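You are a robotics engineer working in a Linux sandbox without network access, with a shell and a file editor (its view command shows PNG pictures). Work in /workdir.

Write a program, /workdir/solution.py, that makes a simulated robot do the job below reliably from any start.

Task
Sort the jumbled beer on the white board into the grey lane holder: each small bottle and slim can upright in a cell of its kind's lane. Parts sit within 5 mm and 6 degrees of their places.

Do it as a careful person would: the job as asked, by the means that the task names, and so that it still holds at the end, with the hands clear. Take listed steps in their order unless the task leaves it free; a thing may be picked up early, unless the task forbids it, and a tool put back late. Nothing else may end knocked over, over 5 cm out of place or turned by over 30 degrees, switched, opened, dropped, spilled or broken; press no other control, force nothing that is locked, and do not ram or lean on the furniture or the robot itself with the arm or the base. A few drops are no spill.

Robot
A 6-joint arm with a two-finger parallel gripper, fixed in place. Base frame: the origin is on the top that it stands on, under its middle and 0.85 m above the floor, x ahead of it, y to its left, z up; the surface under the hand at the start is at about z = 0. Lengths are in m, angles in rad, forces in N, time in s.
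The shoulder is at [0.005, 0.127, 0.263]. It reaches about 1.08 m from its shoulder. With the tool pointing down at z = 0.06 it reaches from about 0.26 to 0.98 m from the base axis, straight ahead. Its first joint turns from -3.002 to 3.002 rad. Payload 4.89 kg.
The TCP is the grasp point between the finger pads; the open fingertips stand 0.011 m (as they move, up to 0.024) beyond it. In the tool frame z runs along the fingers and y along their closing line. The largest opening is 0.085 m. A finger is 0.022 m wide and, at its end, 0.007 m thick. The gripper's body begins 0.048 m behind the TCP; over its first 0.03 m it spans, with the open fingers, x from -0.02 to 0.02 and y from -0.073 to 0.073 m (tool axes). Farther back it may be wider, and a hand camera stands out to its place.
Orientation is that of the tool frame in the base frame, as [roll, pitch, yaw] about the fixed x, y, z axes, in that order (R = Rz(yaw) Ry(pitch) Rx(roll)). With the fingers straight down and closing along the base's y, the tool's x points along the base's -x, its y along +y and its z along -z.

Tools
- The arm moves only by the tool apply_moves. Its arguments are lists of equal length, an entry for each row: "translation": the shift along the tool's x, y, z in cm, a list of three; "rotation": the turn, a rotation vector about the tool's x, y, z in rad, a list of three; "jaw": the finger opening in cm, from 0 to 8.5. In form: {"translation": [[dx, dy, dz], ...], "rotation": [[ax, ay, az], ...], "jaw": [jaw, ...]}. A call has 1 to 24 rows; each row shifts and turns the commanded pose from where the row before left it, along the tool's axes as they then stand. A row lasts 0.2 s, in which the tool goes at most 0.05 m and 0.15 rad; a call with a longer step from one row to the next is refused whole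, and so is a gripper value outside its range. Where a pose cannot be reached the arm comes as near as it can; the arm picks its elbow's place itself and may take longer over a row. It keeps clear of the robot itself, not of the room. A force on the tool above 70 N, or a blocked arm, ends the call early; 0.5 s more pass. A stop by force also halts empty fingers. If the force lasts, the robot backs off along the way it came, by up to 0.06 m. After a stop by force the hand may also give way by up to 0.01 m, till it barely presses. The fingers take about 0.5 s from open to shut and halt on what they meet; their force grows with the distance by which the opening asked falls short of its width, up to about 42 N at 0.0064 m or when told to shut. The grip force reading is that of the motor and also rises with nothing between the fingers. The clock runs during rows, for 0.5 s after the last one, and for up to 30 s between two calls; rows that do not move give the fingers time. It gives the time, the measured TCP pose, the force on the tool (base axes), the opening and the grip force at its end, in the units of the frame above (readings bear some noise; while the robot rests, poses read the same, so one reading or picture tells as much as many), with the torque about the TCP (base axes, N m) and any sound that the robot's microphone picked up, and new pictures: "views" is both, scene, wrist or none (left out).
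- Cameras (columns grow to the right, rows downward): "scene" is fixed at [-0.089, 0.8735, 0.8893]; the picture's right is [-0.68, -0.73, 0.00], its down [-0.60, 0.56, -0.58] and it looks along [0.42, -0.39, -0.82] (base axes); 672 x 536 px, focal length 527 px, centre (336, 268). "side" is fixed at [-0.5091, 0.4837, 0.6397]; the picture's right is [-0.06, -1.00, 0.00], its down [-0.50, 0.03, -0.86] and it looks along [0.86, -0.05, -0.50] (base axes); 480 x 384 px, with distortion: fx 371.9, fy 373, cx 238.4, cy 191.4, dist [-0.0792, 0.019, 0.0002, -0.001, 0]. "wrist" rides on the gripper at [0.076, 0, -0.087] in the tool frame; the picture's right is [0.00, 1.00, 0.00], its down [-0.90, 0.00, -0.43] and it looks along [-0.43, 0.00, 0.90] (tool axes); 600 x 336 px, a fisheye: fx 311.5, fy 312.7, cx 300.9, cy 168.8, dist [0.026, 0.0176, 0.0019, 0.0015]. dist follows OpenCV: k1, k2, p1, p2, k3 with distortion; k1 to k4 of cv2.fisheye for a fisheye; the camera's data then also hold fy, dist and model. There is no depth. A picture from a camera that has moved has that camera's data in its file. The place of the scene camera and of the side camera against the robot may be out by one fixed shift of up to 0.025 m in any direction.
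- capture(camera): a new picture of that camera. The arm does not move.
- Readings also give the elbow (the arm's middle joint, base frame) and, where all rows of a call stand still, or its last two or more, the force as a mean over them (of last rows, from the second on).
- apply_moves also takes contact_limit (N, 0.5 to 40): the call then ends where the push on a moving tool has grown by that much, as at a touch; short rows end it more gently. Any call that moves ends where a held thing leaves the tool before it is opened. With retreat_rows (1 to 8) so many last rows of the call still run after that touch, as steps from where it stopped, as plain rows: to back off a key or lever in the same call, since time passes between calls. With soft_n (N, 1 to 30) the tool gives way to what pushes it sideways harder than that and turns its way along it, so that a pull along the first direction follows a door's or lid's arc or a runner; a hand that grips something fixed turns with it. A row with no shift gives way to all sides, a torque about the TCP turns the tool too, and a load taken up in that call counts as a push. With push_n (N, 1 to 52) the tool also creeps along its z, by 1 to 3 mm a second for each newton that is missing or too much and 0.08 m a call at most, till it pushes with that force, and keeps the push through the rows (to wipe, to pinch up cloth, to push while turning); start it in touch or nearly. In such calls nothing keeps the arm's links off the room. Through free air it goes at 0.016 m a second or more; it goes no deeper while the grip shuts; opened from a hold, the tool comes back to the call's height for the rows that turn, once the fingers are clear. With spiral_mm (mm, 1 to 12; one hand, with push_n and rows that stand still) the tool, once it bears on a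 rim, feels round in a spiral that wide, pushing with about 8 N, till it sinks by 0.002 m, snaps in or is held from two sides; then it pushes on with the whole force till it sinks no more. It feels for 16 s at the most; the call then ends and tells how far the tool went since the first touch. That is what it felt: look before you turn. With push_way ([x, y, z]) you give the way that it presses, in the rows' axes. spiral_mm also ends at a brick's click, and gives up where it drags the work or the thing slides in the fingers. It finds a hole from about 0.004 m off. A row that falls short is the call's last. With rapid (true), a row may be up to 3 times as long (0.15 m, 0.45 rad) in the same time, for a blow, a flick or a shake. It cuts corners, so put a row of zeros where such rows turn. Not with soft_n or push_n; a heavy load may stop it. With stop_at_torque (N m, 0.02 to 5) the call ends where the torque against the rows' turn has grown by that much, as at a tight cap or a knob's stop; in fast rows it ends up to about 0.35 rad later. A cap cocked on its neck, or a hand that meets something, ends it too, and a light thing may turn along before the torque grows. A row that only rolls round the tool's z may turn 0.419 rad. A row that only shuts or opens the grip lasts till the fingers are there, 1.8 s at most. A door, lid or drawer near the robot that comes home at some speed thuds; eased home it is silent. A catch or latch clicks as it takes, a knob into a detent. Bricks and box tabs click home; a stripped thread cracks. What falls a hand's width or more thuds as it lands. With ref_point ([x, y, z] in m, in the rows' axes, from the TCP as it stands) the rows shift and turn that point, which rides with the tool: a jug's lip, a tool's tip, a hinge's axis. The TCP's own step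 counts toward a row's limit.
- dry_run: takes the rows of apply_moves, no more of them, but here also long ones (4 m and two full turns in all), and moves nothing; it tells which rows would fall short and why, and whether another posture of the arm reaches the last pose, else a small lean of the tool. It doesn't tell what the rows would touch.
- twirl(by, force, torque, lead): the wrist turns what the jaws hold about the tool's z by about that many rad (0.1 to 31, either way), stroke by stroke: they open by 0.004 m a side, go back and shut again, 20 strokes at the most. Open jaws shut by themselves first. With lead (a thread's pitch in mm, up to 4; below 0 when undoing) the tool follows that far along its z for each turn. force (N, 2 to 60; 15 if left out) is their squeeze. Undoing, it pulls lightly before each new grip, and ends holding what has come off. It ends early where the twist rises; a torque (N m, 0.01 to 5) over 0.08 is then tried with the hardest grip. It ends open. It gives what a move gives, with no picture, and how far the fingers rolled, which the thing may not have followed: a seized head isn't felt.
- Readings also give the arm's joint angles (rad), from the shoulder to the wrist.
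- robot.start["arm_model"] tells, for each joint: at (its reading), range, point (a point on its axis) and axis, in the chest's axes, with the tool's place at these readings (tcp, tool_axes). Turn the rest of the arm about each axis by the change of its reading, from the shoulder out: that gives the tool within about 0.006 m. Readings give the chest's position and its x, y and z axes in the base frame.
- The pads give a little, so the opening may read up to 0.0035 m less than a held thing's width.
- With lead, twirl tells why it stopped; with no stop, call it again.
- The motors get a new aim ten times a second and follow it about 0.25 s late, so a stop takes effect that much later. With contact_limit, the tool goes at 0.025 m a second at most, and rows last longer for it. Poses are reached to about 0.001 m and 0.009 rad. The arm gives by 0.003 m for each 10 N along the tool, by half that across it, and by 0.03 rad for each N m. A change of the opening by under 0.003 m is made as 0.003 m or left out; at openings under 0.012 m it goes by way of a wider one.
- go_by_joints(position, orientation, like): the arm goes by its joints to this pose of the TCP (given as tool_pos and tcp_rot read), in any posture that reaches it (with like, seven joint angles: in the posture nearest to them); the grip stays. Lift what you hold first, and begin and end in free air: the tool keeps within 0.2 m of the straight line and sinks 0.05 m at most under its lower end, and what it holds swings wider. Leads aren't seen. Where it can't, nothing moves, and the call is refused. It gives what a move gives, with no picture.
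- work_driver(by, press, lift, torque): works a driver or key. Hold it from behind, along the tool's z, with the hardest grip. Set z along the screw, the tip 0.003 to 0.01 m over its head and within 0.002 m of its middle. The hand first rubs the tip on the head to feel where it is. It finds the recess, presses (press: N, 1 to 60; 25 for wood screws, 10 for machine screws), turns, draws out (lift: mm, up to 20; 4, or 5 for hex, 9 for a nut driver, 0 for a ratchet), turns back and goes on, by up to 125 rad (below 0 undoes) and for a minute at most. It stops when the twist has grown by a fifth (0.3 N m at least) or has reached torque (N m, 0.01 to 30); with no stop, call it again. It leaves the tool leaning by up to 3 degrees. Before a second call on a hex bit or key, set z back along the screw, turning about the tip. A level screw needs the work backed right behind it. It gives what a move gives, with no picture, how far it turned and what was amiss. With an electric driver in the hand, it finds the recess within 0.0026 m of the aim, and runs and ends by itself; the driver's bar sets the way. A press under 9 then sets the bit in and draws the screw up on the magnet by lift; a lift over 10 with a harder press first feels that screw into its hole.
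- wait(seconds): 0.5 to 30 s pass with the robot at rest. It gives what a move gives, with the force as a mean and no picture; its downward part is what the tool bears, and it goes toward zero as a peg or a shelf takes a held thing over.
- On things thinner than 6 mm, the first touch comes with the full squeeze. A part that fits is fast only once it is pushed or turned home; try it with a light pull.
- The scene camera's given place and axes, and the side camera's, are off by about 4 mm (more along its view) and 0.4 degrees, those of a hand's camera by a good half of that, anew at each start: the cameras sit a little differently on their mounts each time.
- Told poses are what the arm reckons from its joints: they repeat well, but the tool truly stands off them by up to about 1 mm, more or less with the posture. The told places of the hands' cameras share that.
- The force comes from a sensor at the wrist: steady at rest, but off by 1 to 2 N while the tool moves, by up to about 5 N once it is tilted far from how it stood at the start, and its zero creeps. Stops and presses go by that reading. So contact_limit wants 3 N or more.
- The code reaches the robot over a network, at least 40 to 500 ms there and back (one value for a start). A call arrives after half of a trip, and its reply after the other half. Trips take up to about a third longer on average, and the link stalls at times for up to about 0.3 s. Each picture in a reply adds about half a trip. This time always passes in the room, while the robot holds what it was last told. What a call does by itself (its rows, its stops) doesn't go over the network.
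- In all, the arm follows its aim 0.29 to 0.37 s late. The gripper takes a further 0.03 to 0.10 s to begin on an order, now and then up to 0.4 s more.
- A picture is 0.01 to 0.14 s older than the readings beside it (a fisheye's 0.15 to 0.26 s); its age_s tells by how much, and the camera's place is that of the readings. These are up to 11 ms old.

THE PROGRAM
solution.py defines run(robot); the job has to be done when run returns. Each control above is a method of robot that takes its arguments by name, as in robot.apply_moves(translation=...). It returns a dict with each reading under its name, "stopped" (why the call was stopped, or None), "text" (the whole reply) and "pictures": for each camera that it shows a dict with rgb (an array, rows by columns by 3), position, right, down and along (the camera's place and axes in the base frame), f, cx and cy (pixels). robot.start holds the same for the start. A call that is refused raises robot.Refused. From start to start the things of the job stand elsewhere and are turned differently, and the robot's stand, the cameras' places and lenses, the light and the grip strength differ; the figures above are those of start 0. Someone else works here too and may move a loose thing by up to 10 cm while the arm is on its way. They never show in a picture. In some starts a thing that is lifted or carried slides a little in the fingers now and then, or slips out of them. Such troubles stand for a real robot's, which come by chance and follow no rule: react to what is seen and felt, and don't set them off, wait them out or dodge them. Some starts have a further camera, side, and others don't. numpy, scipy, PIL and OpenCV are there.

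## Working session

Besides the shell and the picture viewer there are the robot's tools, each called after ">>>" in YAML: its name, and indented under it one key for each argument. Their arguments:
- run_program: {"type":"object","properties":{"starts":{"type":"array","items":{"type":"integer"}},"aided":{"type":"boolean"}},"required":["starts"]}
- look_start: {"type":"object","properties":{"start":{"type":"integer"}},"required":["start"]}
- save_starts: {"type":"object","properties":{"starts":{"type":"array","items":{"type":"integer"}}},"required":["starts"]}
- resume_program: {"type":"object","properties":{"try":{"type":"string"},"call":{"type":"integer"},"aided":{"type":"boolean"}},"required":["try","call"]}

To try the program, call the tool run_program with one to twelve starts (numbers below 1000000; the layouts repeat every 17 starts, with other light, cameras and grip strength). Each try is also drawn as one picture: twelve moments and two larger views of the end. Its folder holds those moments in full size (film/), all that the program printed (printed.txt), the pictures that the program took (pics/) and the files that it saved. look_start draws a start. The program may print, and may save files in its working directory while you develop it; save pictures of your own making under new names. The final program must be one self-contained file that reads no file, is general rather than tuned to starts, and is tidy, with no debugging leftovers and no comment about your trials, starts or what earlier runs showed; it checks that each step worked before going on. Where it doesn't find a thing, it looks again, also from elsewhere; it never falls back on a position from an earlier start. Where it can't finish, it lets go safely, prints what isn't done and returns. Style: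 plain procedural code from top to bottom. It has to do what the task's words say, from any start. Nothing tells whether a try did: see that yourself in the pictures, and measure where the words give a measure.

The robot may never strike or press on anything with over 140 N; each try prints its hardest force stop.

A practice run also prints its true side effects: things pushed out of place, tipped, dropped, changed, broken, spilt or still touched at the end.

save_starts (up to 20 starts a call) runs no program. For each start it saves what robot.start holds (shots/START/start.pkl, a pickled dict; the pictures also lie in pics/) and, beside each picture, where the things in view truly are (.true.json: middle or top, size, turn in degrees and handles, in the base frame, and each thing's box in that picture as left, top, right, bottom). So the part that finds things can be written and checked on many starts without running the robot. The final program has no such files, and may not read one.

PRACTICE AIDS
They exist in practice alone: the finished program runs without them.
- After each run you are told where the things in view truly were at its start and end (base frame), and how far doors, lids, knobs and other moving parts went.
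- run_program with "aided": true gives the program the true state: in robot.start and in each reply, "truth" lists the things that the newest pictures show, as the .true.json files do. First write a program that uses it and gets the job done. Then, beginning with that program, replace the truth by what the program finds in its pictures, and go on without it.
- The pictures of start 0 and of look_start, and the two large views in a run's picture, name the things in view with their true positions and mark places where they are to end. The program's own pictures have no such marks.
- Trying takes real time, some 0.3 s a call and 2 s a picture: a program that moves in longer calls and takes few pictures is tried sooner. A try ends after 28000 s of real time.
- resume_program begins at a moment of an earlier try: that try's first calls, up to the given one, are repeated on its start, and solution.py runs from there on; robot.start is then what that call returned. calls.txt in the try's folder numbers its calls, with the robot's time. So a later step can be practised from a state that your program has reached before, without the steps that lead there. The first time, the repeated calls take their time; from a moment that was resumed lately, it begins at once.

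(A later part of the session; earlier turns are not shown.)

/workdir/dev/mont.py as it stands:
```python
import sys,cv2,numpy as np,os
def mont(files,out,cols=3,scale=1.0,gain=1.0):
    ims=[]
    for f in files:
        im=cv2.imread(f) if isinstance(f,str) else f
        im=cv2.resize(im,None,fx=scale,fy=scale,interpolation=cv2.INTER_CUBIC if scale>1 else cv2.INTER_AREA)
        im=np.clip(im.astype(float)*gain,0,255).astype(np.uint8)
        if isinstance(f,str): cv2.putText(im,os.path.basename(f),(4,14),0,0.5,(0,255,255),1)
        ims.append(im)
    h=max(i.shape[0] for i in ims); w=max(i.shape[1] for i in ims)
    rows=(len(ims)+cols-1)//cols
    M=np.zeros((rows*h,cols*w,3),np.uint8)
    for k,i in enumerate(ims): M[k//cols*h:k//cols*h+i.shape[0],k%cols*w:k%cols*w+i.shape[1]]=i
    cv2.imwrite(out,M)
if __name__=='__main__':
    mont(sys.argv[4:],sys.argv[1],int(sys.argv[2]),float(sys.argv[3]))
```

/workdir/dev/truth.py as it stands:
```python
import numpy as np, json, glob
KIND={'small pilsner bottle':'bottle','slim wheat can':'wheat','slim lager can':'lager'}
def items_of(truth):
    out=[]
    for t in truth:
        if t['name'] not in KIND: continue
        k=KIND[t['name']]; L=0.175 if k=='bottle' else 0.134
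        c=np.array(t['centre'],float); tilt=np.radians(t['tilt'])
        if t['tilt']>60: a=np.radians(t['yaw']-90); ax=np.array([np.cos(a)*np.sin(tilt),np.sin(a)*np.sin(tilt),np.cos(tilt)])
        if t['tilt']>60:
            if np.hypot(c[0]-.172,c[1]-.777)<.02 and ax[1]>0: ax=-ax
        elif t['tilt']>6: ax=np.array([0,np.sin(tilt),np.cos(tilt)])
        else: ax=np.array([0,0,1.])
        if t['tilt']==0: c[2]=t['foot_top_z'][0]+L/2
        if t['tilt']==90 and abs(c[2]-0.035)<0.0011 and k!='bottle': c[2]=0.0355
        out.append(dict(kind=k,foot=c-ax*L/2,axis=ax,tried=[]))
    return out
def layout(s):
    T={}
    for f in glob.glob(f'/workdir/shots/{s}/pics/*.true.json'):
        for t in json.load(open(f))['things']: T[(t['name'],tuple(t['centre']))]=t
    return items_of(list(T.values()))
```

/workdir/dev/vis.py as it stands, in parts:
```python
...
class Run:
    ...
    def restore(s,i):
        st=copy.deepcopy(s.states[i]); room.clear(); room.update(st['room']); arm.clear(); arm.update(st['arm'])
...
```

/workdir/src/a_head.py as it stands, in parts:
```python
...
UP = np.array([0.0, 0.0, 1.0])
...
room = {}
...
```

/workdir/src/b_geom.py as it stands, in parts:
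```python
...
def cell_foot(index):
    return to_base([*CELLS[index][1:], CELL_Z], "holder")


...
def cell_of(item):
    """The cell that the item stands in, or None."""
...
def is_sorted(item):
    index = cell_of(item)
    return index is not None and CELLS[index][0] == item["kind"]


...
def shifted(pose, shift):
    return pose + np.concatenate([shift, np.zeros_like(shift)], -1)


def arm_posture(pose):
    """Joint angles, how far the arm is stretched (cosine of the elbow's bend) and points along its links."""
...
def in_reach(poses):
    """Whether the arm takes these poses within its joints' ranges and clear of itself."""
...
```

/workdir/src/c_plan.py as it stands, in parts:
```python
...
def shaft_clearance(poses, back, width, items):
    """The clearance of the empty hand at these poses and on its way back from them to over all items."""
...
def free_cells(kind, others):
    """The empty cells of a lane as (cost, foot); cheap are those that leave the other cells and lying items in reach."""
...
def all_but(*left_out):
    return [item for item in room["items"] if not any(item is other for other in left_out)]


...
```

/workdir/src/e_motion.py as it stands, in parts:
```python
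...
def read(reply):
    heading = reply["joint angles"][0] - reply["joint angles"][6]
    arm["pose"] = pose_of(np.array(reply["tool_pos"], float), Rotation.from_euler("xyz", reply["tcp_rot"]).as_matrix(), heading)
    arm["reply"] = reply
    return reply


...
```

>>> run_program:
  starts: [30,31,32,33,39,40,43,46]
  aided: true

```text
start 30: the program ran to its end; ended at 1053 s after 568 calls; force stops 0; side effects: none; picture: runs/012_start30/film.png
truly, at the start (base frame, m): small pilsner bottle middle [0.436, 0.207, 0.097], turned -150.0 degrees; small pilsner bottle middle [0.346, 0.127, 0.097], turned -103.0 degrees; small pilsner bottle middle [0.47, 0.847, 0.097], turned -170.0 degrees; small pilsner bottle middle [0.354, 0.741, 0.097], turned -9.0 degrees; slim wheat can middle [0.546, 0.763, 0.067], turned 0.0 degrees; slim wheat can middle [0.259, 0.21, 0.076], turned -103.0 degrees; slim wheat can middle [0.424, 0.472, 0.035], turned 174.0 degrees; slim wheat can middle [0.174, 0.175, 0.035], turned -172.0 degrees; slim wheat can middle [0.302, 0.82, 0.035], turned 93.0 degrees; slim wheat can middle [0.436, 0.125, 0.076], turned 85.0 degrees; slim lager can middle [0.349, 0.212, 0.076], turned -150.0 degrees; slim lager can middle [0.256, 0.126, 0.076], turned -103.0 degrees; slim lager can middle [0.252, 0.732, 0.076], turned 1.0 degrees; slim lager can middle [0.436, 0.627, 0.035], turned 6.0 degrees; slim lager can middle [0.436, 0.32, 0.035], turned -9.0 degrees; slim lager can middle [0.172, 0.777, 0.035], turned 173.0 degrees
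truly, at the end (base frame, m): small pilsner bottle middle [0.198, 0.577, 0.101], turned -150.0 degrees; small pilsner bottle middle [0.261, 0.64, 0.1], turned -102.0 degrees; small pilsner bottle middle [0.261, 0.578, 0.1], turned -110.0 degrees; small pilsner bottle middle [0.199, 0.641, 0.101], turned -8.0 degrees; slim wheat can middle [0.325, 0.443, 0.08], turned 120.0 degrees; slim wheat can middle [0.261, 0.506, 0.08], turned -162.0 degrees; slim wheat can middle [0.198, 0.443, 0.08], turned 38.0 degrees; slim wheat can middle [0.261, 0.444, 0.08], turned -68.0 degrees; slim wheat can middle [0.198, 0.507, 0.08], turned -81.0 degrees; slim wheat can middle [0.324, 0.507, 0.08], turned 145.0 degrees; slim lager can middle [0.325, 0.309, 0.08], turned -150.0 degrees; slim lager can middle [0.305, 0.144, 0.076], turned -103.0 degrees; slim lager can middle [0.26, 0.311, 0.08], turned 31.0 degrees; slim lager can middle [0.198, 0.373, 0.08], turned 83.0 degrees; slim lager can middle [0.262, 0.374, 0.08], turned 52.0 degrees; slim lager can middle [0.326, 0.372, 0.08], turned 98.0 degrees
Looking again: a wheat is not where it was
15 of 16 cells hold an upright item of their lane's kind.
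Not done: the lager at [0.305 0.143 0.076] is not in a cell of its lane.

start 31: the program ran to its end; ended at 1162 s after 562 calls; force stops 0; side effects: none; picture: runs/012_start31/film.png
truly, at the start (base frame, m): small pilsner bottle middle [0.436, 0.207, 0.097], turned -150.0 degrees; small pilsner bottle middle [0.346, 0.127, 0.097], turned -103.0 degrees; small pilsner bottle middle [0.439, 0.82, 0.097], turned -56.0 degrees; small pilsner bottle middle [0.354, 0.741, 0.097], turned -9.0 degrees; slim wheat can middle [0.442, 0.735, 0.076], turned -150.0 degrees; slim wheat can middle [0.259, 0.21, 0.076], turned -103.0 degrees; slim wheat can middle [0.424, 0.472, 0.035], turned 174.0 degrees; slim wheat can middle [0.174, 0.175, 0.035], turned -172.0 degrees; slim wheat can middle [0.302, 0.82, 0.035], turned 93.0 degrees; slim wheat can middle [0.436, 0.125, 0.076], turned 85.0 degrees; slim lager can middle [0.349, 0.212, 0.076], turned -150.0 degrees; slim lager can middle [0.256, 0.126, 0.076], turned -103.0 degrees; slim lager can middle [0.262, 0.738, 0.076], turned -56.0 degrees; slim lager can middle [0.436, 0.627, 0.035], turned 6.0 degrees; slim lager can middle [0.436, 0.32, 0.035], turned -9.0 degrees; slim lager can middle [0.172, 0.777, 0.035], turned 173.0 degrees
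truly, at the end (base frame, m): small pilsner bottle middle [0.198, 0.577, 0.101], turned -150.0 degrees; small pilsner bottle middle [0.261, 0.641, 0.1], turned -103.0 degrees; small pilsner bottle middle [0.198, 0.641, 0.101], turned -26.0 degrees; small pilsner bottle middle [0.262, 0.577, 0.1], turned -9.0 degrees; slim wheat can middle [0.197, 0.443, 0.08], turned -150.0 degrees; slim wheat can middle [0.261, 0.507, 0.08], turned -118.0 degrees; slim wheat can middle [0.197, 0.506, 0.08], turned 158.0 degrees; slim wheat can middle [0.325, 0.507, 0.08], turned -113.0 degrees; slim wheat can middle [0.261, 0.442, 0.08], turned -111.0 degrees; slim wheat can middle [0.324, 0.443, 0.08], turned 100.0 degrees; slim lager can middle [0.325, 0.31, 0.08], turned -150.0 degrees; slim lager can middle [0.302, 0.142, 0.076], turned -103.0 degrees; slim lager can middle [0.325, 0.373, 0.08], turned -56.0 degrees; slim lager can middle [0.197, 0.371, 0.08], turned 97.0 degrees; slim lager can middle [0.26, 0.309, 0.08], turned 52.0 degrees; slim lager can middle [0.26, 0.371, 0.08], turned -162.0 degrees
Looking again: a wheat is not where it was
15 of 16 cells hold an upright item of their lane's kind.
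Not done: the lager at [0.302 0.14  0.076] is not in a cell of its lane.

start 32: the program ran to its end; ended at 1321 s after 691 calls; force stops 0; side effects: none; picture: runs/012_start32/film.png
truly, at the start (base frame, m): small pilsner bottle middle [0.436, 0.207, 0.097], turned -150.0 degrees; small pilsner bottle middle [0.346, 0.127, 0.097], turned -103.0 degrees; small pilsner bottle middle [0.439, 0.82, 0.097], turned -56.0 degrees; small pilsner bottle middle [0.354, 0.741, 0.097], turned -9.0 degrees; slim wheat can middle [0.442, 0.735, 0.076], turned -150.0 degrees; slim wheat can middle [0.259, 0.21, 0.076], turned -103.0 degrees; slim wheat can middle [0.424, 0.472, 0.035], turned 174.0 degrees; slim wheat can middle [0.174, 0.175, 0.035], turned -172.0 degrees; slim wheat can middle [0.302, 0.82, 0.035], turned 93.0 degrees; slim wheat can middle [0.436, 0.125, 0.076], turned 85.0 degrees; slim lager can middle [0.349, 0.212, 0.076], turned -150.0 degrees; slim lager can middle [0.256, 0.126, 0.076], turned -103.0 degrees; slim lager can middle [0.262, 0.738, 0.076], turned -56.0 degrees; slim lager can middle [0.436, 0.627, 0.035], turned 6.0 degrees; slim lager can middle [0.436, 0.32, 0.035], turned -9.0 degrees; slim lager can middle [0.172, 0.777, 0.035], turned 173.0 degrees
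truly, at the end (base frame, m): small pilsner bottle middle [0.198, 0.578, 0.101], turned -150.0 degrees; small pilsner bottle middle [0.262, 0.64, 0.1], turned -102.0 degrees; small pilsner bottle middle [0.198, 0.641, 0.101], turned -26.0 degrees; small pilsner bottle middle [0.262, 0.578, 0.1], turned -8.0 degrees; slim wheat can middle [0.197, 0.444, 0.08], turned -149.0 degrees; slim wheat can middle [0.26, 0.444, 0.08], turned -55.0 degrees; slim wheat can middle [0.198, 0.506, 0.08], turned 157.0 degrees; slim wheat can middle [0.326, 0.508, 0.08], turned -83.0 degrees; slim wheat can middle [0.261, 0.507, 0.08], turned -157.0 degrees; slim wheat can middle [0.325, 0.443, 0.08], turned 100.0 degrees; slim lager can middle [0.325, 0.373, 0.08], turned 165.0 degrees; slim lager can middle [0.197, 0.309, 0.08], turned -43.0 degrees; slim lager can middle [0.324, 0.31, 0.08], turned -22.0 degrees; slim lager can middle [0.197, 0.373, 0.08], turned 98.0 degrees; slim lager can middle [0.26, 0.31, 0.08], turned 52.0 degrees; slim lager can middle [0.261, 0.372, 0.08], turned -159.0 degrees
Looking again: stopped in row 10: the held thing left the tool; the commanded pose is now the measured one
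Looking again: stopped in row 10: the held thing left the tool; the commanded pose is now the measured one
16 of 16 cells hold an upright item of their lane's kind.

start 33: the program ran to its end; ended at 1436 s after 576 calls; force stops 0; side effects: none; picture: runs/012_start33/film.png
truly, at the start (base frame, m): small pilsner bottle middle [0.436, 0.207, 0.097], turned -150.0 degrees; small pilsner bottle middle [0.346, 0.127, 0.097], turned -103.0 degrees; small pilsner bottle middle [0.439, 0.82, 0.097], turned -56.0 degrees; small pilsner bottle middle [0.354, 0.741, 0.097], turned -9.0 degrees; slim wheat can middle [0.442, 0.735, 0.076], turned -150.0 degrees; slim wheat can middle [0.259, 0.21, 0.076], turned -103.0 degrees; slim wheat can middle [0.424, 0.472, 0.035], turned 174.0 degrees; slim wheat can middle [0.174, 0.175, 0.035], turned -172.0 degrees; slim wheat can middle [0.302, 0.82, 0.035], turned 93.0 degrees; slim wheat can middle [0.436, 0.125, 0.076], turned 85.0 degrees; slim lager can middle [0.349, 0.212, 0.076], turned -150.0 degrees; slim lager can middle [0.256, 0.126, 0.076], turned -103.0 degrees; slim lager can middle [0.262, 0.738, 0.076], turned -56.0 degrees; slim lager can middle [0.436, 0.627, 0.035], turned 6.0 degrees; slim lager can middle [0.436, 0.32, 0.035], turned -9.0 degrees; slim lager can middle [0.172, 0.777, 0.035], turned 173.0 degrees
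truly, at the end (base frame, m): small pilsner bottle middle [0.198, 0.577, 0.101], turned -150.0 degrees; small pilsner bottle middle [0.261, 0.64, 0.1], turned -101.0 degrees; small pilsner bottle middle [0.198, 0.64, 0.101], turned -26.0 degrees; small pilsner bottle middle [0.261, 0.577, 0.1], turned -9.0 degrees; slim wheat can middle [0.326, 0.506, 0.08], turned -149.0 degrees; slim wheat can middle [0.26, 0.444, 0.08], turned -118.0 degrees; slim wheat can middle [0.198, 0.507, 0.08], turned 158.0 degrees; slim wheat can middle [0.26, 0.506, 0.08], turned -68.0 degrees; slim wheat can middle [0.197, 0.443, 0.08], turned -67.0 degrees; slim wheat can middle [0.325, 0.443, 0.08], turned 100.0 degrees; slim lager can middle [0.325, 0.308, 0.08], turned -150.0 degrees; slim lager can middle [0.302, 0.143, 0.076], turned -103.0 degrees; slim lager can middle [0.323, 0.372, 0.08], turned -56.0 degrees; slim lager can middle [0.259, 0.374, 0.08], turned 39.0 degrees; slim lager can middle [0.261, 0.308, 0.08], turned 52.0 degrees; slim lager can middle [0.197, 0.372, 0.08], turned -170.0 degrees
Looking again: stopped in row 9: the held thing left the tool; the commanded pose is now the measured one
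15 of 16 cells hold an upright item of their lane's kind.
Not done: the lager at [0.301 0.142 0.076] is not in a cell of its lane.

start 39: the program ran to its end; ended at 1185 s after 557 calls; force stops 0; side effects: none; picture: runs/012_start39/film.png
truly, at the start (base frame, m): small pilsner bottle middle [0.436, 0.207, 0.097], turned -150.0 degrees; small pilsner bottle middle [0.346, 0.109, 0.097], turned 55.0 degrees; small pilsner bottle middle [0.439, 0.768, 0.097], turned 42.0 degrees; small pilsner bottle middle [0.354, 0.741, 0.097], turned -9.0 degrees; slim wheat can middle [0.544, 0.729, 0.067], turned -78.0 degrees; slim wheat can middle [0.259, 0.21, 0.076], turned -103.0 degrees; slim wheat can middle [0.424, 0.472, 0.035], turned 174.0 degrees; slim wheat can middle [0.174, 0.175, 0.035], turned -172.0 degrees; slim wheat can middle [0.302, 0.82, 0.035], turned 93.0 degrees; slim wheat can middle [0.436, 0.105, 0.076], turned -9.0 degrees; slim lager can middle [0.349, 0.212, 0.076], turned -150.0 degrees; slim lager can middle [0.256, 0.126, 0.076], turned -103.0 degrees; slim lager can middle [0.262, 0.738, 0.076], turned -56.0 degrees; slim lager can middle [0.436, 0.627, 0.035], turned 6.0 degrees; slim lager can middle [0.436, 0.32, 0.035], turned -9.0 degrees; slim lager can middle [0.172, 0.777, 0.035], turned 173.0 degrees
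truly, at the end (base frame, m): small pilsner bottle middle [0.198, 0.577, 0.101], turned -150.0 degrees; small pilsner bottle middle [0.262, 0.641, 0.1], turned 70.0 degrees; small pilsner bottle middle [0.262, 0.578, 0.1], turned 42.0 degrees; small pilsner bottle middle [0.197, 0.641, 0.101], turned -54.0 degrees; slim wheat can middle [0.324, 0.445, 0.08], turned 42.0 degrees; slim wheat can middle [0.261, 0.508, 0.08], turned -58.0 degrees; slim wheat can middle [0.197, 0.508, 0.08], turned 158.0 degrees; slim wheat can middle [0.262, 0.445, 0.08], turned -97.0 degrees; slim wheat can middle [0.198, 0.444, 0.08], turned -81.0 degrees; slim wheat can middle [0.326, 0.508, 0.08], turned 51.0 degrees; slim lager can middle [0.324, 0.31, 0.08], turned -150.0 degrees; slim lager can middle [0.197, 0.31, 0.08], turned -73.0 degrees; slim lager can middle [0.326, 0.373, 0.08], turned -56.0 degrees; slim lager can middle [0.197, 0.374, 0.08], turned 96.0 degrees; slim lager can middle [0.262, 0.311, 0.08], turned 52.0 degrees; slim lager can middle [0.261, 0.374, 0.08], turned -163.0 degrees
Looking again: the holder has moved
Looking again: the holder has moved
16 of 16 cells hold an upright item of their lane's kind.

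start 40: the program ran to its end; ended at 2194 s after 948 calls; force stops 0; side effects: none; picture: runs/012_start40/film.png
truly, at the start (base frame, m): small pilsner bottle middle [0.436, 0.207, 0.097], turned -150.0 degrees; small pilsner bottle middle [0.346, 0.127, 0.097], turned -103.0 degrees; small pilsner bottle middle [0.439, 0.82, 0.097], turned -56.0 degrees; small pilsner bottle middle [0.354, 0.741, 0.097], turned -9.0 degrees; slim wheat can middle [0.442, 0.735, 0.076], turned -150.0 degrees; slim wheat can middle [0.566, 0.278, 0.067], turned 158.0 degrees; slim wheat can middle [0.424, 0.472, 0.035], turned 174.0 degrees; slim wheat can middle [0.174, 0.175, 0.035], turned -172.0 degrees; slim wheat can middle [0.302, 0.82, 0.035], turned 93.0 degrees; slim wheat can middle [0.436, 0.125, 0.076], turned 85.0 degrees; slim lager can middle [0.32, 0.226, 0.076], turned 81.0 degrees; slim lager can middle [0.253, 0.107, 0.076], turned -86.0 degrees; slim lager can middle [0.262, 0.738, 0.076], turned -56.0 degrees; slim lager can middle [0.436, 0.627, 0.035], turned 6.0 degrees; slim lager can middle [0.436, 0.32, 0.035], turned -9.0 degrees; slim lager can middle [0.172, 0.777, 0.035], turned 173.0 degrees
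truly, at the end (base frame, m): small pilsner bottle middle [0.198, 0.577, 0.101], turned -150.0 degrees; small pilsner bottle middle [0.261, 0.641, 0.1], turned -103.0 degrees; small pilsner bottle middle [0.198, 0.641, 0.101], turned -26.0 degrees; small pilsner bottle middle [0.262, 0.578, 0.1], turned -9.0 degrees; slim wheat can middle [0.327, 0.507, 0.08], turned 131.0 degrees; slim wheat can middle [0.326, 0.443, 0.08], turned -142.0 degrees; slim wheat can middle [0.197, 0.444, 0.08], turned -168.0 degrees; slim wheat can middle [0.197, 0.507, 0.08], turned 25.0 degrees; slim wheat can middle [0.263, 0.444, 0.08], turned -154.0 degrees; slim wheat can middle [0.261, 0.507, 0.08], turned -171.0 degrees; slim lager can middle [0.262, 0.31, 0.08], turned 65.0 degrees; slim lager can middle [0.325, 0.31, 0.08], turned -86.0 degrees; slim lager can middle [0.323, 0.37, 0.08], turned 35.0 degrees; slim lager can middle [0.197, 0.31, 0.08], turned 66.0 degrees; slim lager can middle [0.262, 0.373, 0.08], turned 53.0 degrees; slim lager can middle [0.197, 0.373, 0.08], turned -172.0 degrees
Looking again: stopped in row 10: the held thing left the tool; the commanded pose is now the measured one
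Looking again: a wheat is not where it was
Looking again: stopped in row 13: the held thing left the tool; the commanded pose is now the measured one
Looking again: the wheat won't go down
Looking again: stopped in row 6: the held thing left the tool; the commanded pose is now the measured one
16 of 16 cells hold an upright item of their lane's kind.

start 43: the program ran to its end; ended at 1098 s after 527 calls; force stops 0; side effects: none; picture: runs/012_start43/film.png
truly, at the start (base frame, m): small pilsner bottle middle [0.436, 0.207, 0.097], turned -150.0 degrees; small pilsner bottle middle [0.334, 0.128, 0.097], turned -13.0 degrees; small pilsner bottle middle [0.454, 0.837, 0.097], turned 35.0 degrees; small pilsner bottle middle [0.354, 0.741, 0.097], turned -9.0 degrees; slim wheat can middle [0.479, 0.739, 0.076], turned -172.0 degrees; slim wheat can middle [0.259, 0.21, 0.076], turned -103.0 degrees; slim wheat can middle [0.424, 0.472, 0.035], turned 174.0 degrees; slim wheat can middle [0.174, 0.175, 0.035], turned -172.0 degrees; slim wheat can middle [0.302, 0.82, 0.035], turned 93.0 degrees; slim wheat can middle [0.436, 0.125, 0.076], turned 85.0 degrees; slim lager can middle [0.349, 0.212, 0.076], turned -150.0 degrees; slim lager can middle [0.256, 0.126, 0.076], turned -103.0 degrees; slim lager can middle [0.262, 0.738, 0.076], turned -56.0 degrees; slim lager can middle [0.436, 0.627, 0.035], turned 6.0 degrees; slim lager can middle [0.436, 0.32, 0.035], turned -9.0 degrees; slim lager can middle [0.172, 0.777, 0.035], turned 173.0 degrees
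truly, at the end (base frame, m): small pilsner bottle middle [0.198, 0.577, 0.101], turned -150.0 degrees; small pilsner bottle middle [0.262, 0.641, 0.1], turned 2.0 degrees; small pilsner bottle middle [0.261, 0.576, 0.1], turned 110.0 degrees; small pilsner bottle middle [0.198, 0.641, 0.101], turned -9.0 degrees; slim wheat can middle [0.324, 0.443, 0.08], turned -128.0 degrees; slim wheat can middle [0.261, 0.508, 0.08], turned -163.0 degrees; slim wheat can middle [0.197, 0.444, 0.08], turned 37.0 degrees; slim wheat can middle [0.262, 0.443, 0.08], turned 38.0 degrees; slim wheat can middle [0.198, 0.508, 0.08], turned 160.0 degrees; slim wheat can middle [0.325, 0.508, 0.08], turned 85.0 degrees; slim lager can middle [0.326, 0.374, 0.08], turned 165.0 degrees; slim lager can middle [0.197, 0.31, 0.08], turned -73.0 degrees; slim lager can middle [0.327, 0.309, 0.08], turned -41.0 degrees; slim lager can middle [0.197, 0.374, 0.08], turned 82.0 degrees; slim lager can middle [0.261, 0.311, 0.08], turned 52.0 degrees; slim lager can middle [0.261, 0.374, 0.08], turned -177.0 degrees
16 of 16 cells hold an upright item of their lane's kind.

start 46: the program ran to its end; ended at 1266 s after 579 calls; force stops 0; side effects: none; picture: runs/012_start46/film.png
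truly, at the start (base frame, m): small pilsner bottle middle [0.436, 0.207, 0.097], turned -150.0 degrees; small pilsner bottle middle [0.346, 0.127, 0.097], turned -103.0 degrees; small pilsner bottle middle [0.419, 0.87, 0.095], turned 104.0 degrees; small pilsner bottle middle [0.354, 0.741, 0.097], turned -9.0 degrees; slim wheat can middle [0.473, 0.76, 0.076], turned -125.0 degrees; slim wheat can middle [0.259, 0.21, 0.076], turned -103.0 degrees; slim wheat can middle [0.424, 0.472, 0.035], turned 174.0 degrees; slim wheat can middle [0.174, 0.175, 0.035], turned -172.0 degrees; slim wheat can middle [0.302, 0.82, 0.035], turned 93.0 degrees; slim wheat can middle [0.436, 0.125, 0.076], turned 85.0 degrees; slim lager can middle [0.349, 0.212, 0.076], turned -150.0 degrees; slim lager can middle [0.256, 0.126, 0.076], turned -103.0 degrees; slim lager can middle [0.262, 0.738, 0.076], turned -56.0 degrees; slim lager can middle [0.436, 0.627, 0.035], turned 6.0 degrees; slim lager can middle [0.436, 0.32, 0.035], turned -9.0 degrees; slim lager can middle [0.172, 0.777, 0.035], turned 173.0 degrees
truly, at the end (base frame, m): small pilsner bottle middle [0.198, 0.577, 0.101], turned -150.0 degrees; small pilsner bottle middle [0.261, 0.578, 0.1], turned -88.0 degrees; small pilsner bottle middle [0.261, 0.641, 0.1], turned 118.0 degrees; small pilsner bottle middle [0.197, 0.641, 0.101], turned -54.0 degrees; slim wheat can middle [0.197, 0.508, 0.08], turned -110.0 degrees; slim wheat can middle [0.26, 0.444, 0.08], turned -118.0 degrees; slim wheat can middle [0.196, 0.444, 0.08], turned 37.0 degrees; slim wheat can middle [0.324, 0.509, 0.08], turned -82.0 degrees; slim wheat can middle [0.261, 0.508, 0.08], turned 68.0 degrees; slim wheat can middle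 [0.325, 0.445, 0.08], turned 100.0 degrees; slim lager can middle [0.325, 0.374, 0.08], turned -105.0 degrees; slim lager can middle [0.197, 0.311, 0.08], turned -73.0 degrees; slim lager can middle [0.326, 0.311, 0.08], turned -11.0 degrees; slim lager can middle [0.262, 0.375, 0.08], turned 82.0 degrees; slim lager can middle [0.26, 0.31, 0.08], turned 53.0 degrees; slim lager can middle [0.197, 0.374, 0.08], turned 153.0 degrees
Looking again: the holder has moved
16 of 16 cells hold an upright item of their lane's kind.
```

```bash
cd /workdir && for s in 30 31 33; do echo == $s; grep -E "PLAN|UPSET|SURVEY|DRY|replan|NO TRAV" runs/012_start$s/log.txt | cut -c1-190; done
```

```text
== 30
47.4 #33 SURVEY 16 sorted 0 holder [0.2614 0.4743] 0.0003 mount [-0.6 -0.1 -0.2 -9.7  4.1 -0.2] cpu 17
47.4 #33 PLAN wheat [0.4243 0.4708 0.036 ] lean 1.57 g [ 1.47 -0.    0.7 ] -> [0.4399 0.4734] [ 0.    0.   -0.87] cost 1.2   cpu 0
109.7 #54 PLAN wheat [0.4396 0.4735 0.076 ] lean 0.00 g [ 0.  0. -0.] -> [0.1974 0.4427] [ 0.  0. -0.] cost 0.0   cpu 1
138.1 #73 PLAN lager [0.4376 0.6275 0.036 ] lean 1.57 g [ 1.66 -0.   -0.5 ] -> [0.4399 0.6234] [ 3.14 -0.    1.07] cost 1.1   cpu 1
184.4 #94 PLAN lager [0.4416 0.6239 0.076 ] lean 0.00 g [1.31 0.   0.  ] -> [0.1974 0.3719] [ 1.31  0.   -0.  ] cost 0.0   cpu 1
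194.1 #99   take: replan
194.1 #99 PLAN lager [0.4352 0.6235 0.076 ] lean 0.00 g [1.57 0.   0.  ] -> [0.1974 0.3719] [ 1.57  0.   -0.  ] cost 0.0   cpu 1
225.2 #119 PLAN bottle [0.436  0.2062 0.0965] lean 0.00 g [-0.79  0.   -0.  ] -> [0.1974 0.5767] [-0.79  0.   -0.  ] cost 0.0   cpu 2
267.2 #142 PLAN lager [0.4378 0.3194 0.036 ] lean 1.57 g [ 1.41  0.   -0.1 ] -> [0.44   0.3234] [1.57 0.   1.47] cost 1.1   cpu 1
310.5 #164 PLAN lager [0.4403 0.3241 0.076 ] lean 0.00 g [ 0.  0. -0.] -> [0.2614 0.3719] [ 0.  0. -0.] cost 0.0   cpu 0
344.0 #184 PLAN lager [0.2519 0.7322 0.076 ] lean 0.00 g [1.05 0.   0.  ] -> [0.2615 0.3087] [ 1.57  0.   -0.  ] cost 0.2   cpu 1
381.2 #205 PLAN lager [0.1723 0.7777 0.036 ] lean 1.57 g [ 1.45  0.   -0.1 ] -> [0.4399 0.3984] [ 1.57 -0.    1.47] cost 3.3   cpu 0
424.7 #226 PLAN lager [0.4402 0.3983 0.076 ] lean 0.00 g [ 0.  0. -0.] -> [0.3254 0.372 ] [ 0.  0. -0.] cost 0.1   cpu 0
457.4 #246 PLAN bottle [0.3539 0.741  0.0965] lean 0.00 g [-1.57  0.    0.  ] -> [0.1974 0.6399] [-1.57  0.   -0.  ] cost 0.0   cpu 1
486.6 #265 PLAN wheat [0.3014 0.8196 0.036 ] lean 1.57 g [0.06 0.2  0.5 ] -> [0.3198 0.8034] [ 2.36 -0.   -1.07] cost 1.7   cpu 0
539.0 #289 PLAN wheat [0.3189 0.8038 0.076 ] lean 0.00 g [1.31 0.   0.  ] -> [0.1974 0.5059] [ 1.57  0.   -0.  ] cost 0.0   cpu 1
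574.5 #310 UPSET in check_room a wheat is not where it was [ 0.1979  0.5065  0.2163  1.5706  0.0086 -0.001 ] 0.0641
608.8 #340 SURVEY 16 sorted 8 holder [0.2614 0.4743] 0.0003 mount [-0.6 -0.1 -0.2 -9.7  4.1 -0.2] cpu 19
608.8 #340 PLAN lager [0.3488 0.2106 0.076 ] lean 0.00 g [-2.36  0.   -0.  ] -> [0.3255 0.3088] [-2.36  0.   -0.  ] cost 3.5   cpu 3
669.9 #362 PLAN wheat [0.2589 0.2088 0.076 ] lean 0.00 g [1.05 0.   0.  ] -> [0.2614 0.5059] [ 0.  0. -0.] cost 0.3   cpu 1
713.0 #384 PLAN wheat [0.1747 0.1724 0.036 ] lean 1.57 g [1.71 0.   0.7 ] -> [0.41   0.2184] [-2.09 -0.   -0.87] cost 3.2   cpu 2
771.0 #409 PLAN wheat [0.4093 0.2186 0.076 ] lean 0.00 g [1.31 0.   0.  ] -> [0.2614 0.4427] [ 0.79  0.   -0.  ] cost 1.9   cpu 0
813.6 #432 PLAN bottle [0.47   0.8468 0.0965] lean 0.00 g [-1.57  0.    0.35] -> [0.2614 0.5767] [-0.52  0.    0.35] cost 1.8   cpu 1
848.3 #452 PLAN bottle [0.3465 0.1262 0.0965] lean 0.00 g [-0.79  0.   -0.  ] -> [0.2614 0.6399] [-0.79  0.   -0.  ] cost 0.2   cpu 1
885.3 #473 PLAN wheat [0.4366 0.1234 0.076 ] lean 0.00 g [-1.05  0.    0.  ] -> [0.3254 0.506 ] [ 0. -0. -0.] cost 0.5   cpu 1
921.3 #494 PLAN wheat [0.5461 0.7627 0.067 ] lean 0.00 g [ 0.26  0.   -0.2 ] -> [0.3254 0.4428] [ 2.36 -0.   -0.2 ] cost 3.3   cpu 1
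956.9 #514 PLAN lager [0.2556 0.1258 0.076 ] lean 0.00 g [0.26 0.   0.1 ] -> [0.305  0.1434] [0.26 0.   0.1 ] cost 1.4   cpu 1
1025.3 #565 SURVEY 16 sorted 15 holder [0.2614 0.4743] 0.0003 mount [-0.6 -0.1 -0.2 -9.7  4.1 -0.2] cpu 16
== 31
53.8 #33 SURVEY 16 sorted 0 holder [0.2604 0.4748] -0.0001 mount [ 1.4 -0.9 -1.8 -4.7 -2.   0. ] cpu 20
53.8 #33 PLAN lager [0.437  0.6282 0.036 ] lean 1.57 g [-1.48  0.    0.7 ] -> [0.4389 0.6237] [ 0.26  0.   -0.87] cost 1.2   cpu 0
131.9 #56 PLAN lager [0.4392 0.6238 0.076 ] lean 0.00 g [1.57 0.   0.  ] -> [0.1964 0.3724] [ 1.57  0.   -0.  ] cost 0.0   cpu 1
168.9 #76 PLAN wheat [0.4237 0.4716 0.036 ] lean 1.57 g [ 1.47 -0.    0.7 ] -> [0.4389 0.4737] [ 2.09  0.   -0.87] cost 1.2   cpu 1
212.5 #96 PLAN wheat [0.4396 0.4733 0.076 ] lean 0.00 g [1.31 0.   0.  ] -> [0.1964 0.5064] [ 1.31  0.   -0.  ] cost 0.0   cpu 1
246.0 #115 PLAN lager [0.1716 0.7783 0.036 ] lean 1.57 g [ 1.45 -0.35 -0.3 ] -> [0.1839 0.7738] [3.67 0.   1.27] cost 3.9   cpu 1
299.3 #138 PLAN lager [0.1807 0.7717 0.076 ] lean 0.00 g [ 0.  0. -0.] -> [0.2604 0.3724] [-0.  0. -0.] cost 0.0   cpu 1
346.8 #160 PLAN bottle [0.435  0.2065 0.0965] lean 0.00 g [-1.57  0.    0.  ] -> [0.1964 0.5772] [-1.57  0.   -0.  ] cost 0.0   cpu 2
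391.9 #183 PLAN lager [0.4372 0.3199 0.036 ] lean 1.57 g [ 1.41  0.   -0.1 ] -> [0.4389 0.3237] [1.57 0.   1.47] cost 1.1   cpu 0
440.8 #204 PLAN lager [0.439  0.3246 0.076 ] lean 0.00 g [1.57 0.   0.  ] -> [0.2604 0.3092] [ 1.57  0.   -0.  ] cost 0.1   cpu 0
472.8 #223 PLAN bottle [0.4387 0.8205 0.0965] lean 0.00 g [ 1.05  0.   -0.2 ] -> [0.1964 0.6404] [ 1.57  0.   -0.2 ] cost 0.9   cpu 3
515.1 #244 PLAN bottle [0.3536 0.7416 0.0965] lean 0.00 g [ 0.  0. -0.] -> [0.2604 0.5772] [-0.  0. -0.] cost 0.0   cpu 2
551.0 #264 UPSET in check_room a wheat is not where it was [ 0.26    0.5773  0.2173 -0.0004 -0.0036 -0.002 ] 0.0405
587.2 #294 SURVEY 16 sorted 7 holder [0.2604 0.4748] -0.0001 mount [ 1.4 -0.9 -1.8 -4.7 -2.   0. ] cpu 21
587.2 #294 PLAN wheat [0.4414 0.7357 0.076 ] lean 0.00 g [1.57 0.   0.  ] -> [0.1964 0.4432] [ 1.57  0.   -0.  ] cost 0.0   cpu 5
650.0 #314 PLAN lager [0.2621 0.7389 0.076 ] lean 0.00 g [ 0.  0. -0.] -> [0.3244 0.3724] [-0.  0. -0.] cost 0.1   cpu 5
695.8 #335 PLAN wheat [0.3013 0.8205 0.036 ] lean 1.57 g [0.05 0.2  0.5 ] -> [0.3189 0.8038] [ 2.36  0.   -1.07] cost 1.7   cpu 0
749.0 #358 PLAN wheat [0.3155 0.8073 0.076 ] lean 0.00 g [1.05 0.   0.  ] -> [0.2604 0.4432] [ 0.79  0.   -0.  ] cost 1.2   cpu 0
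789.2 #379 PLAN lager [0.3477 0.211  0.076 ] lean 0.00 g [-0.79  0.   -0.  ] -> [0.3244 0.3092] [-0.79  0.   -0.  ] cost 2.9   cpu 4
826.7 #399 PLAN wheat [0.2579 0.209  0.076 ] lean 0.00 g [1.05 0.   0.  ] -> [0.2604 0.5064] [ 0.79  0.   -0.  ] cost 1.3   cpu 2
872.0 #421 PLAN wheat [0.1735 0.1733 0.036 ] lean 1.57 g [1.71 0.   0.7 ] -> [0.4088 0.2187] [-2.09  0.   -0.87] cost 3.2   cpu 2
932.8 #445 PLAN wheat [0.41   0.2186 0.076 ] lean 0.00 g [1.31 0.   0.  ] -> [0.3244 0.5064] [-0.  0. -0.] cost 0.4   cpu 0
979.1 #468 PLAN wheat [0.4358 0.1236 0.076 ] lean 0.00 g [-1.05  0.    0.  ] -> [0.3244 0.4432] [-0.79 -0.   -0.  ] cost 1.8   cpu 1
1016.5 #488 PLAN bottle [0.3452 0.1264 0.0965] lean 0.00 g [-0.79  0.   -0.  ] -> [0.2604 0.6404] [-0.79  0.   -0.  ] cost 0.2   cpu 1
1056.7 #509 PLAN lager [0.2541 0.1256 0.076 ] lean 0.00 g [0.52 0.   0.2 ] -> [0.3038 0.1438] [0.52 0.   0.2 ] cost 1.4   cpu 1
1132.1 #559 SURVEY 16 sorted 15 holder [0.2604 0.4748] -0.0001 mount [ 1.4 -0.9 -1.8 -4.7 -2.   0. ] cpu 18
== 33
67.6 #33 SURVEY 16 sorted 0 holder [0.2609 0.4756] 0.0005 mount [-1.1  0.7 -0.6 -1.8  1.5 -2.1] cpu 18
67.6 #33 PLAN lager [0.1719 0.7789 0.036 ] lean 1.57 g [-1.69  0.2   0.7 ] -> [0.1842 0.7746] [ 0.26 -0.   -0.87] cost 3.1   cpu 0
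159.8 #57 PLAN lager [0.1839 0.7742 0.076 ] lean 0.00 g [2.36 0.   0.  ] -> [0.1969 0.3732] [ 2.36  0.   -0.  ] cost 0.0   cpu 1
208.6 #78 PLAN lager [0.4375 0.6289 0.036 ] lean 1.57 g [-1.48  0.    0.7 ] -> [0.4393 0.6247] [ 0.26  0.   -0.87] cost 1.2   cpu 0
275.8 #101 PLAN lager [0.4399 0.6242 0.076 ] lean 0.00 g [1.05 0.   0.  ] -> [0.2609 0.3732] [ 0.  0. -0.] cost 0.2   cpu 1
319.9 #121 PLAN wheat [0.424  0.4722 0.036 ] lean 1.57 g [ 1.47 -0.    0.7 ] -> [0.4394 0.4747] [ 2.09 -0.   -0.87] cost 1.2   cpu 1
377.2 #142 PLAN wheat [0.4387 0.4747 0.076 ] lean 0.00 g [ 0.  0. -0.] -> [0.1969 0.5072] [ 0.  0. -0.] cost 0.0   cpu 1
422.8 #162 PLAN bottle [0.4355 0.2073 0.0965] lean 0.00 g [-1.57  0.    0.  ] -> [0.1968 0.578 ] [-1.57  0.   -0.  ] cost 0.0   cpu 1
476.9 #185 PLAN lager [0.4374 0.3207 0.036 ] lean 1.57 g [ 1.42  0.   -0.1 ] -> [0.4394 0.3247] [1.57 0.   1.47] cost 1.1   cpu 1
534.8 #206 PLAN lager [0.4392 0.3248 0.076 ] lean 0.00 g [1.57 0.   0.  ] -> [0.2609 0.31  ] [ 1.57  0.   -0.  ] cost 0.1   cpu 0
574.5 #225 PLAN bottle [0.4386 0.8209 0.0965] lean 0.00 g [ 1.05  0.   -0.2 ] -> [0.1968 0.6412] [ 1.57  0.   -0.2 ] cost 0.9   cpu 2
624.7 #246 PLAN bottle [0.354  0.7423 0.0965] lean 0.00 g [ 0.  0. -0.] -> [0.2608 0.578 ] [ 0.  0. -0.] cost 0.0   cpu 1
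668.0 #266 PLAN wheat [0.4411 0.736  0.076 ] lean 0.00 g [1.57 0.   0.  ] -> [0.1969 0.444 ] [ 1.57  0.   -0.  ] cost 0.0   cpu 3
699.6 #280 UPSET in carry stopped in row 9: the held thing left the tool; the commanded pose is now the measured one [ 0.3878  0.6167  0.1801  1.5656 -0.0036  0.002 ] 0.0
753.8 #311 SURVEY 16 sorted 7 holder [0.2609 0.4756] 0.0005 mount [-1.1  0.7 -0.6 -1.8  1.5 -2.1] cpu 18
753.8 #311 PLAN lager [0.2625 0.7394 0.076 ] lean 0.00 g [ 0.  0. -0.] -> [0.3249 0.3732] [ 0.  0. -0.] cost 0.1   cpu 4
826.6 #332 PLAN wheat [0.3013 0.821  0.036 ] lean 1.57 g [0.05 0.2  0.5 ] -> [0.2592 0.7896] [ 2.88 -0.   -1.07] cost 3.1   cpu 1
892.1 #354 PLAN wheat [0.258  0.7902 0.076 ] lean 0.00 g [1.57 0.   0.  ] -> [0.1969 0.444 ] [ 1.57  0.   -0.  ] cost 0.0   cpu 1
942.0 #375 PLAN lager [0.3482 0.2122 0.076 ] lean 0.00 g [2.36 0.   0.  ] -> [0.3249 0.31  ] [ 2.36  0.   -0.  ] cost 3.5   cpu 6
987.2 #394 PLAN wheat [0.2588 0.2097 0.076 ] lean 0.00 g [1.05 0.   0.  ] -> [0.2609 0.444 ] [ 0.79  0.   -0.  ] cost 1.3   cpu 3
1038.8 #415 PLAN wheat [0.1741 0.174  0.036 ] lean 1.57 g [1.71 0.   0.7 ] -> [0.4095 0.2197] [-2.09 -0.   -0.87] cost 3.3   cpu 2
1109.7 #439 PLAN wheat [0.41   0.2196 0.076 ] lean 0.00 g [1.31 0.   0.  ] -> [0.2609 0.5072] [ 0.79  0.   -0.  ] cost 2.0   cpu 1
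1166.1 #462 PLAN wheat [0.4118 0.6786 0.076 ] lean 0.00 g [ 0.  0. -0.] -> [0.3249 0.5072] [ 0.  0. -0.] cost 0.1   cpu 1
1207.8 #481 PLAN bottle [0.3458 0.1268 0.0965] lean 0.00 g [-1.05  0.    0.  ] -> [0.2608 0.6412] [-0.78 -0.   -0.  ] cost 0.3   cpu 1
1260.0 #503 PLAN wheat [0.436  0.1242 0.076 ] lean 0.00 g [-1.05  0.    0.  ] -> [0.3249 0.444 ] [-0.78 -0.   -0.  ] cost 2.0   cpu 1
1308.7 #524 PLAN lager [0.2545 0.1263 0.076 ] lean 0.00 g [0.52 0.   0.2 ] -> [0.3045 0.1446] [0.52 0.   0.2 ] cost 1.4   cpu 1
1404.7 #573 SURVEY 16 sorted 15 holder [0.2609 0.4756] 0.0005 mount [-1.1  0.7 -0.6 -1.8  1.5 -2.1] cpu 17
```

```bash
cd /workdir && cat > /tmp/g3.py <<'E'
exec(open('/workdir/dev/vis.py').read())
for name in ('012_start30','012_start39'):
    R=Run(name); R.restore(len(R.states)-1)
    print(room['holder'][0],room['shunned'])
    foot=cell_foot(0); print(foot)
    it=[i for i in room['items'] if not is_sorted(i)] or [i for i in room['items'] if cell_of(i)==0]
    it=it[0]; others=all_but(it)
    print(free_cells('lager',others))
    for pitch in (0,-.1,.1,-.2,.2):
        H=np.arange(-12,24)*np.pi/12
        P=np.array([[*foot[:2],foot[2]+.123,h,0,pitch] for h in H])
        print('pitch',pitch)
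        print(' reach',''.join(str(int(x)) for x in in_reach(P)),' top',''.join(str(int(x)) for x in in_reach(shifted(P,.1*UP))))
        print(' gap  ',(shaft_clearance(P,UP,.064,others)*1e3).round().astype(int))
        print(' empty',(shaft_clearance(P,UP,.064,[])*1e3).round().astype(int))
    j=arm_posture(np.array([[*foot[:2],z,0,0,0] for z in (.136,.18,.22,.26)])); print(j[0],j[1])
E
python3 /tmp/g3.py; grep -h "PLAN.*-> \[0.19.* 0.3[01]" runs/01[012]*/log.txt | cut -c1-170
```

```text
[0.2614 0.4743 0.    ] []
[0.1975 0.3087 0.013 ]
[(0.0, array([0.1975, 0.3087, 0.013 ]))]
pitch 0
 reach 000011111111111111111111111000000000  top 000000000000000000000000000000000000
 gap   [-1000 -1000 -1000 -1000     0    -4    -3    -4    -1 -1000     0    -4    -2    -3 -1000 -1000     0    -4    -3    -4    -1 -1000     0    -4    -2    -3 -1000 -1000 -1000 -1000 -1000 -1000 -1000
 -1000 -1000 -1000]
 empty [-1000 -1000 -1000 -1000 -1000 -1000 -1000 -1000 -1000 -1000 -1000 -1000 -1000 -1000 -1000 -1000 -1000 -1000 -1000 -1000 -1000 -1000 -1000 -1000 -1000 -1000 -1000 -1000 -1000 -1000 -1000 -1000 -1000
 -1000 -1000 -1000]
pitch -0.1
 reach 000011111111111111111111111000000000  top 000011111000000000000001111000000000
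 gap   [-1000 -1000 -1000 -1000    -1    -4    -3    -5    -2 -1000    -1    -4    -2    -4     0 -1000    -1    -5    -3    -5    -2 -1000    -1    -4    -3    -4    -1 -1000 -1000 -1000 -1000 -1000 -1000
 -1000 -1000 -1000]
 empty [-1000 -1000 -1000 -1000    71    71    71    71    71 -1000 -1000 -1000 -1000 -1000 -1000 -1000 -1000 -1000 -1000 -1000 -1000 -1000 -1000    66    71    73    72 -1000 -1000 -1000 -1000 -1000 -1000
 -1000 -1000 -1000]
pitch 0.1
 reach 000011111111111111111111111000000000  top 000000000001111111111000000000000000
 gap   [-1000 -1000 -1000 -1000    -1    -5    -3    -5    -2 -1000    -1    -4    -3    -4    -1     6    -1    -4    -3    -5    -2 -1000    -1    -4    -2    -4     0 -1000 -1000 -1000 -1000 -1000 -1000
 -1000 -1000 -1000]
 empty [-1000 -1000 -1000 -1000 -1000 -1000 -1000 -1000 -1000 -1000 -1000    66    71    73    72    71    71    71    71    71    71 -1000 -1000 -1000 -1000 -1000 -1000 -1000 -1000 -1000 -1000 -1000 -1000
 -1000 -1000 -1000]
pitch -0.2
 reach 000011111111111111111111111000000000  top 000011111100000000000111111000000000
 gap   [-1000 -1000 -1000 -1000    -2    -5    -4    -5    -3     4    -2    -4    -2    -4    -1 -1000    -2    -5    -3    -5    -3     3    -2    -4    -3    -4    -2 -1000 -1000 -1000 -1000 -1000 -1000
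 -1000 -1000 -1000]
 empty [-1000 -1000 -1000 -1000    70    70    70    70    70    70 -1000 -1000 -1000 -1000 -1000 -1000 -1000 -1000 -1000 -1000 -1000    49    63    73    75    73    71 -1000 -1000 -1000 -1000 -1000 -1000
 -1000 -1000 -1000]
pitch 0.2
 reach 000011111111111111111111111000000000  top 000000000111111111111100000000000000
 gap   [-1000 -1000 -1000 -1000    -2    -5    -3    -5    -3     3    -2    -4    -3    -4    -2     4    -2    -5    -4    -5    -3     4    -2    -4    -2    -4    -1 -1000 -1000 -1000 -1000 -1000 -1000
 -1000 -1000 -1000]
 empty [-1000 -1000 -1000 -1000 -1000 -1000 -1000 -1000 -1000    49    63    73    75    73    71    70    70    70    70    70    70    70 -1000 -1000 -1000 -1000 -1000 -1000 -1000 -1000 -1000 -1000 -1000
 -1000 -1000 -1000]
[[ 0.7442 -0.0737  2.5514  2.4777  1.5708  0.7442]
 [ 0.7442 -0.2028  2.4892  2.2864  1.5708  0.7442]
 [ 0.7442 -0.2912  2.4213  2.1301  1.5708  0.7442]
 [ 0.7442 -0.3555  2.3448  1.9894  1.5708  0.7442]] [-0.8309 -0.7946 -0.7516 -0.699 ]
[0.261  0.4763 0.    ] []
[0.1969 0.3107 0.013 ]
[(0.0, array([0.1969, 0.3107, 0.013 ]))]
pitch 0
 reach 000011111111111111111111111000000000  top 000000000000000000000000000000000000
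 gap   [-1000 -1000 -1000 -1000 -1000    -2    -1    -3 -1000 -1000 -1000    -3    -2    -3 -1000 -1000 -1000    -2    -1    -3 -1000 -1000 -1000    -3    -2    -3 -1000 -1000 -1000 -1000 -1000 -1000 -1000
 -1000 -1000 -1000]
 empty [-1000 -1000 -1000 -1000 -1000 -1000 -1000 -1000 -1000 -1000 -1000 -1000 -1000 -1000 -1000 -1000 -1000 -1000 -1000 -1000 -1000 -1000 -1000 -1000 -1000 -1000 -1000 -1000 -1000 -1000 -1000 -1000 -1000
 -1000 -1000 -1000]
pitch -0.1
 reach 000011111111111111111111111000000000  top 000011111000000000000001111000000000
 gap   [-1000 -1000 -1000 -1000     0    -3    -1    -3     0 -1000    -1    -3    -2    -4     0 -1000 -1000    -3    -1    -3    -1 -1000     0    -4    -2    -3    -1 -1000 -1000 -1000 -1000 -1000 -1000
 -1000 -1000 -1000]
 empty [-1000 -1000 -1000 -1000    71    71    71    71    71 -1000 -1000 -1000 -1000 -1000 -1000 -1000 -1000 -1000 -1000 -1000 -1000 -1000 -1000    67    72    73    72 -1000 -1000 -1000 -1000 -1000 -1000
 -1000 -1000 -1000]
pitch 0.1
 reach 000011111111111111111111111000000000  top 000000000001111111111000000000000000
 gap   [-1000 -1000 -1000 -1000 -1000    -3    -1    -3    -1 -1000     0    -4    -2    -3    -1     6     0    -3    -1    -3     0 -1000    -1    -3    -2    -4     0 -1000 -1000 -1000 -1000 -1000 -1000
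 -1000 -1000 -1000]
 empty [-1000 -1000 -1000 -1000 -1000 -1000 -1000 -1000 -1000 -1000 -1000    67    72    73    72    71    71    71    71    71    71 -1000 -1000 -1000 -1000 -1000 -1000 -1000 -1000 -1000 -1000 -1000 -1000
 -1000 -1000 -1000]
pitch -0.2
 reach 000011111111111111111111111000000000  top 000011111100000000000111111000000000
 gap   [-1000 -1000 -1000 -1000    -2    -3    -2    -3    -1     5    -2    -4    -2    -4    -1 -1000     0    -3    -2    -3    -2     4    -1    -4    -2    -4    -2 -1000 -1000 -1000 -1000 -1000 -1000
 -1000 -1000 -1000]
 empty [-1000 -1000 -1000 -1000    70    70    70    70    70    70 -1000 -1000 -1000 -1000 -1000 -1000 -1000 -1000 -1000 -1000 -1000    50    64    73    75    73    71 -1000 -1000 -1000 -1000 -1000 -1000
 -1000 -1000 -1000]
pitch 0.2
 reach 000011111111111111111111111000000000  top 000000000111111111111100000000000000
 gap   [-1000 -1000 -1000 -1000     0    -3    -2    -3    -2     4    -1    -4    -2    -4    -2     5    -2    -3    -2    -3    -1     5    -2    -4    -2    -4    -1 -1000 -1000 -1000 -1000 -1000 -1000
 -1000 -1000 -1000]
 empty [-1000 -1000 -1000 -1000 -1000 -1000 -1000 -1000 -1000    50    64    73    75    73    71    70    70    70    70    70    70    70 -1000 -1000 -1000 -1000 -1000 -1000 -1000 -1000 -1000 -1000 -1000
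 -1000 -1000 -1000]
[[ 0.75   -0.0692  2.5475  2.4783  1.5708  0.75  ]
 [ 0.75   -0.1977  2.4856  2.2879  1.5708  0.75  ]
 [ 0.75   -0.2859  2.418   2.1321  1.5708  0.75  ]
 [ 0.75   -0.3503  2.3418  1.9915  1.5708  0.75  ]] [-0.8286 -0.7924 -0.7494 -0.6968]
1099.2 #446 PLAN lager [0.2552 0.1271 0.076 ] lean 0.00 g [0.26 0.   0.1 ] -> [0.1973 0.3108] [0.78 0.   0.1 ] cost 3.4   cpu 0
1279.8 #532 PLAN lager [0.2544 0.1255 0.076 ] lean 0.00 g [0.26 0.   0.1 ] -> [0.1973 0.3096] [0.79 0.   0.1 ] cost 3.6   cpu 0
885.6 #385 PLAN lager [0.2558 0.126  0.076 ] lean 0.00 g [0.26 0.   0.1 ] -> [0.1979 0.3094] [0.79 0.   0.1 ] cost 3.2   cpu 0
765.3 #378 PLAN lager [0.2542 0.1259 0.076 ] lean 0.00 g [0.26 0.   0.1 ] -> [0.1964 0.3094] [0.79 0.   0.1 ] cost 3.6   cpu 0
1161.1 #490 PLAN lager [0.2551 0.1261 0.076 ] lean 0.00 g [0.79 0.   0.2 ] -> [0.1972 0.3097] [2.36 0.   0.2 ] cost 4.9   cpu 1
804.0 #412 PLAN lager [0.2554 0.1251 0.076 ] lean 0.00 g [0.26 0.   0.1 ] -> [0.1973 0.3087] [0.78 0.   0.1 ] cost 3.5   cpu 0
991.3 #508 PLAN lager [0.2539 0.1258 0.076 ] lean 0.00 g [0.52 0.   0.2 ] -> [0.196  0.3091] [2.35 0.   0.2 ] cost 5.1   cpu 1
1131.0 #525 PLAN lager [0.2637 0.1285 0.076 ] lean 0.00 g [1.05 0.   0.2 ] -> [0.1963 0.3102] [ 2.36 -0.    0.2 ] cost 4.8   cpu 1
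869.4 #454 PLAN lager [0.2558 0.1258 0.076 ] lean 0.00 g [0.79 0.   0.2 ] -> [0.1977 0.3092] [2.36 0.   0.2 ] cost 5.1   cpu 2
840.4 #416 PLAN lager [0.2558 0.127  0.076 ] lean 0.00 g [0.26 0.   0.1 ] -> [0.1978 0.3103] [0.78 0.   0.1 ] cost 3.3   cpu 0
1197.2 #635 PLAN lager [0.3036 0.1422 0.076 ] lean 0.00 g [-1.83  0.   -0.2 ] -> [0.1964 0.3095] [-0.79  0.   -0.2 ] cost 5.0   cpu 1
991.9 #462 PLAN lager [0.2554 0.1271 0.076 ] lean 0.00 g [0.26 0.   0.1 ] -> [0.1969 0.3107] [0.79 0.   0.1 ] cost 2.9   cpu 0
562.2 #230 PLAN lager [0.4417 0.5477 0.076 ] lean 0.00 g [1.31 0.   0.1 ] -> [0.1981 0.3089] [ 1.57 -0.    0.1 ] cost 0.4   cpu 1
910.7 #432 PLAN lager [0.2548 0.1269 0.076 ] lean 0.00 g [0.26 0.   0.1 ] -> [0.197  0.3104] [0.78 0.   0.1 ] cost 3.4   cpu 0
1033.4 #467 PLAN lager [0.2554 0.128  0.076 ] lean 0.00 g [0.26 0.   0.1 ] -> [0.197  0.3116] [0.79 0.   0.1 ] cost 3.0   cpu 0
```

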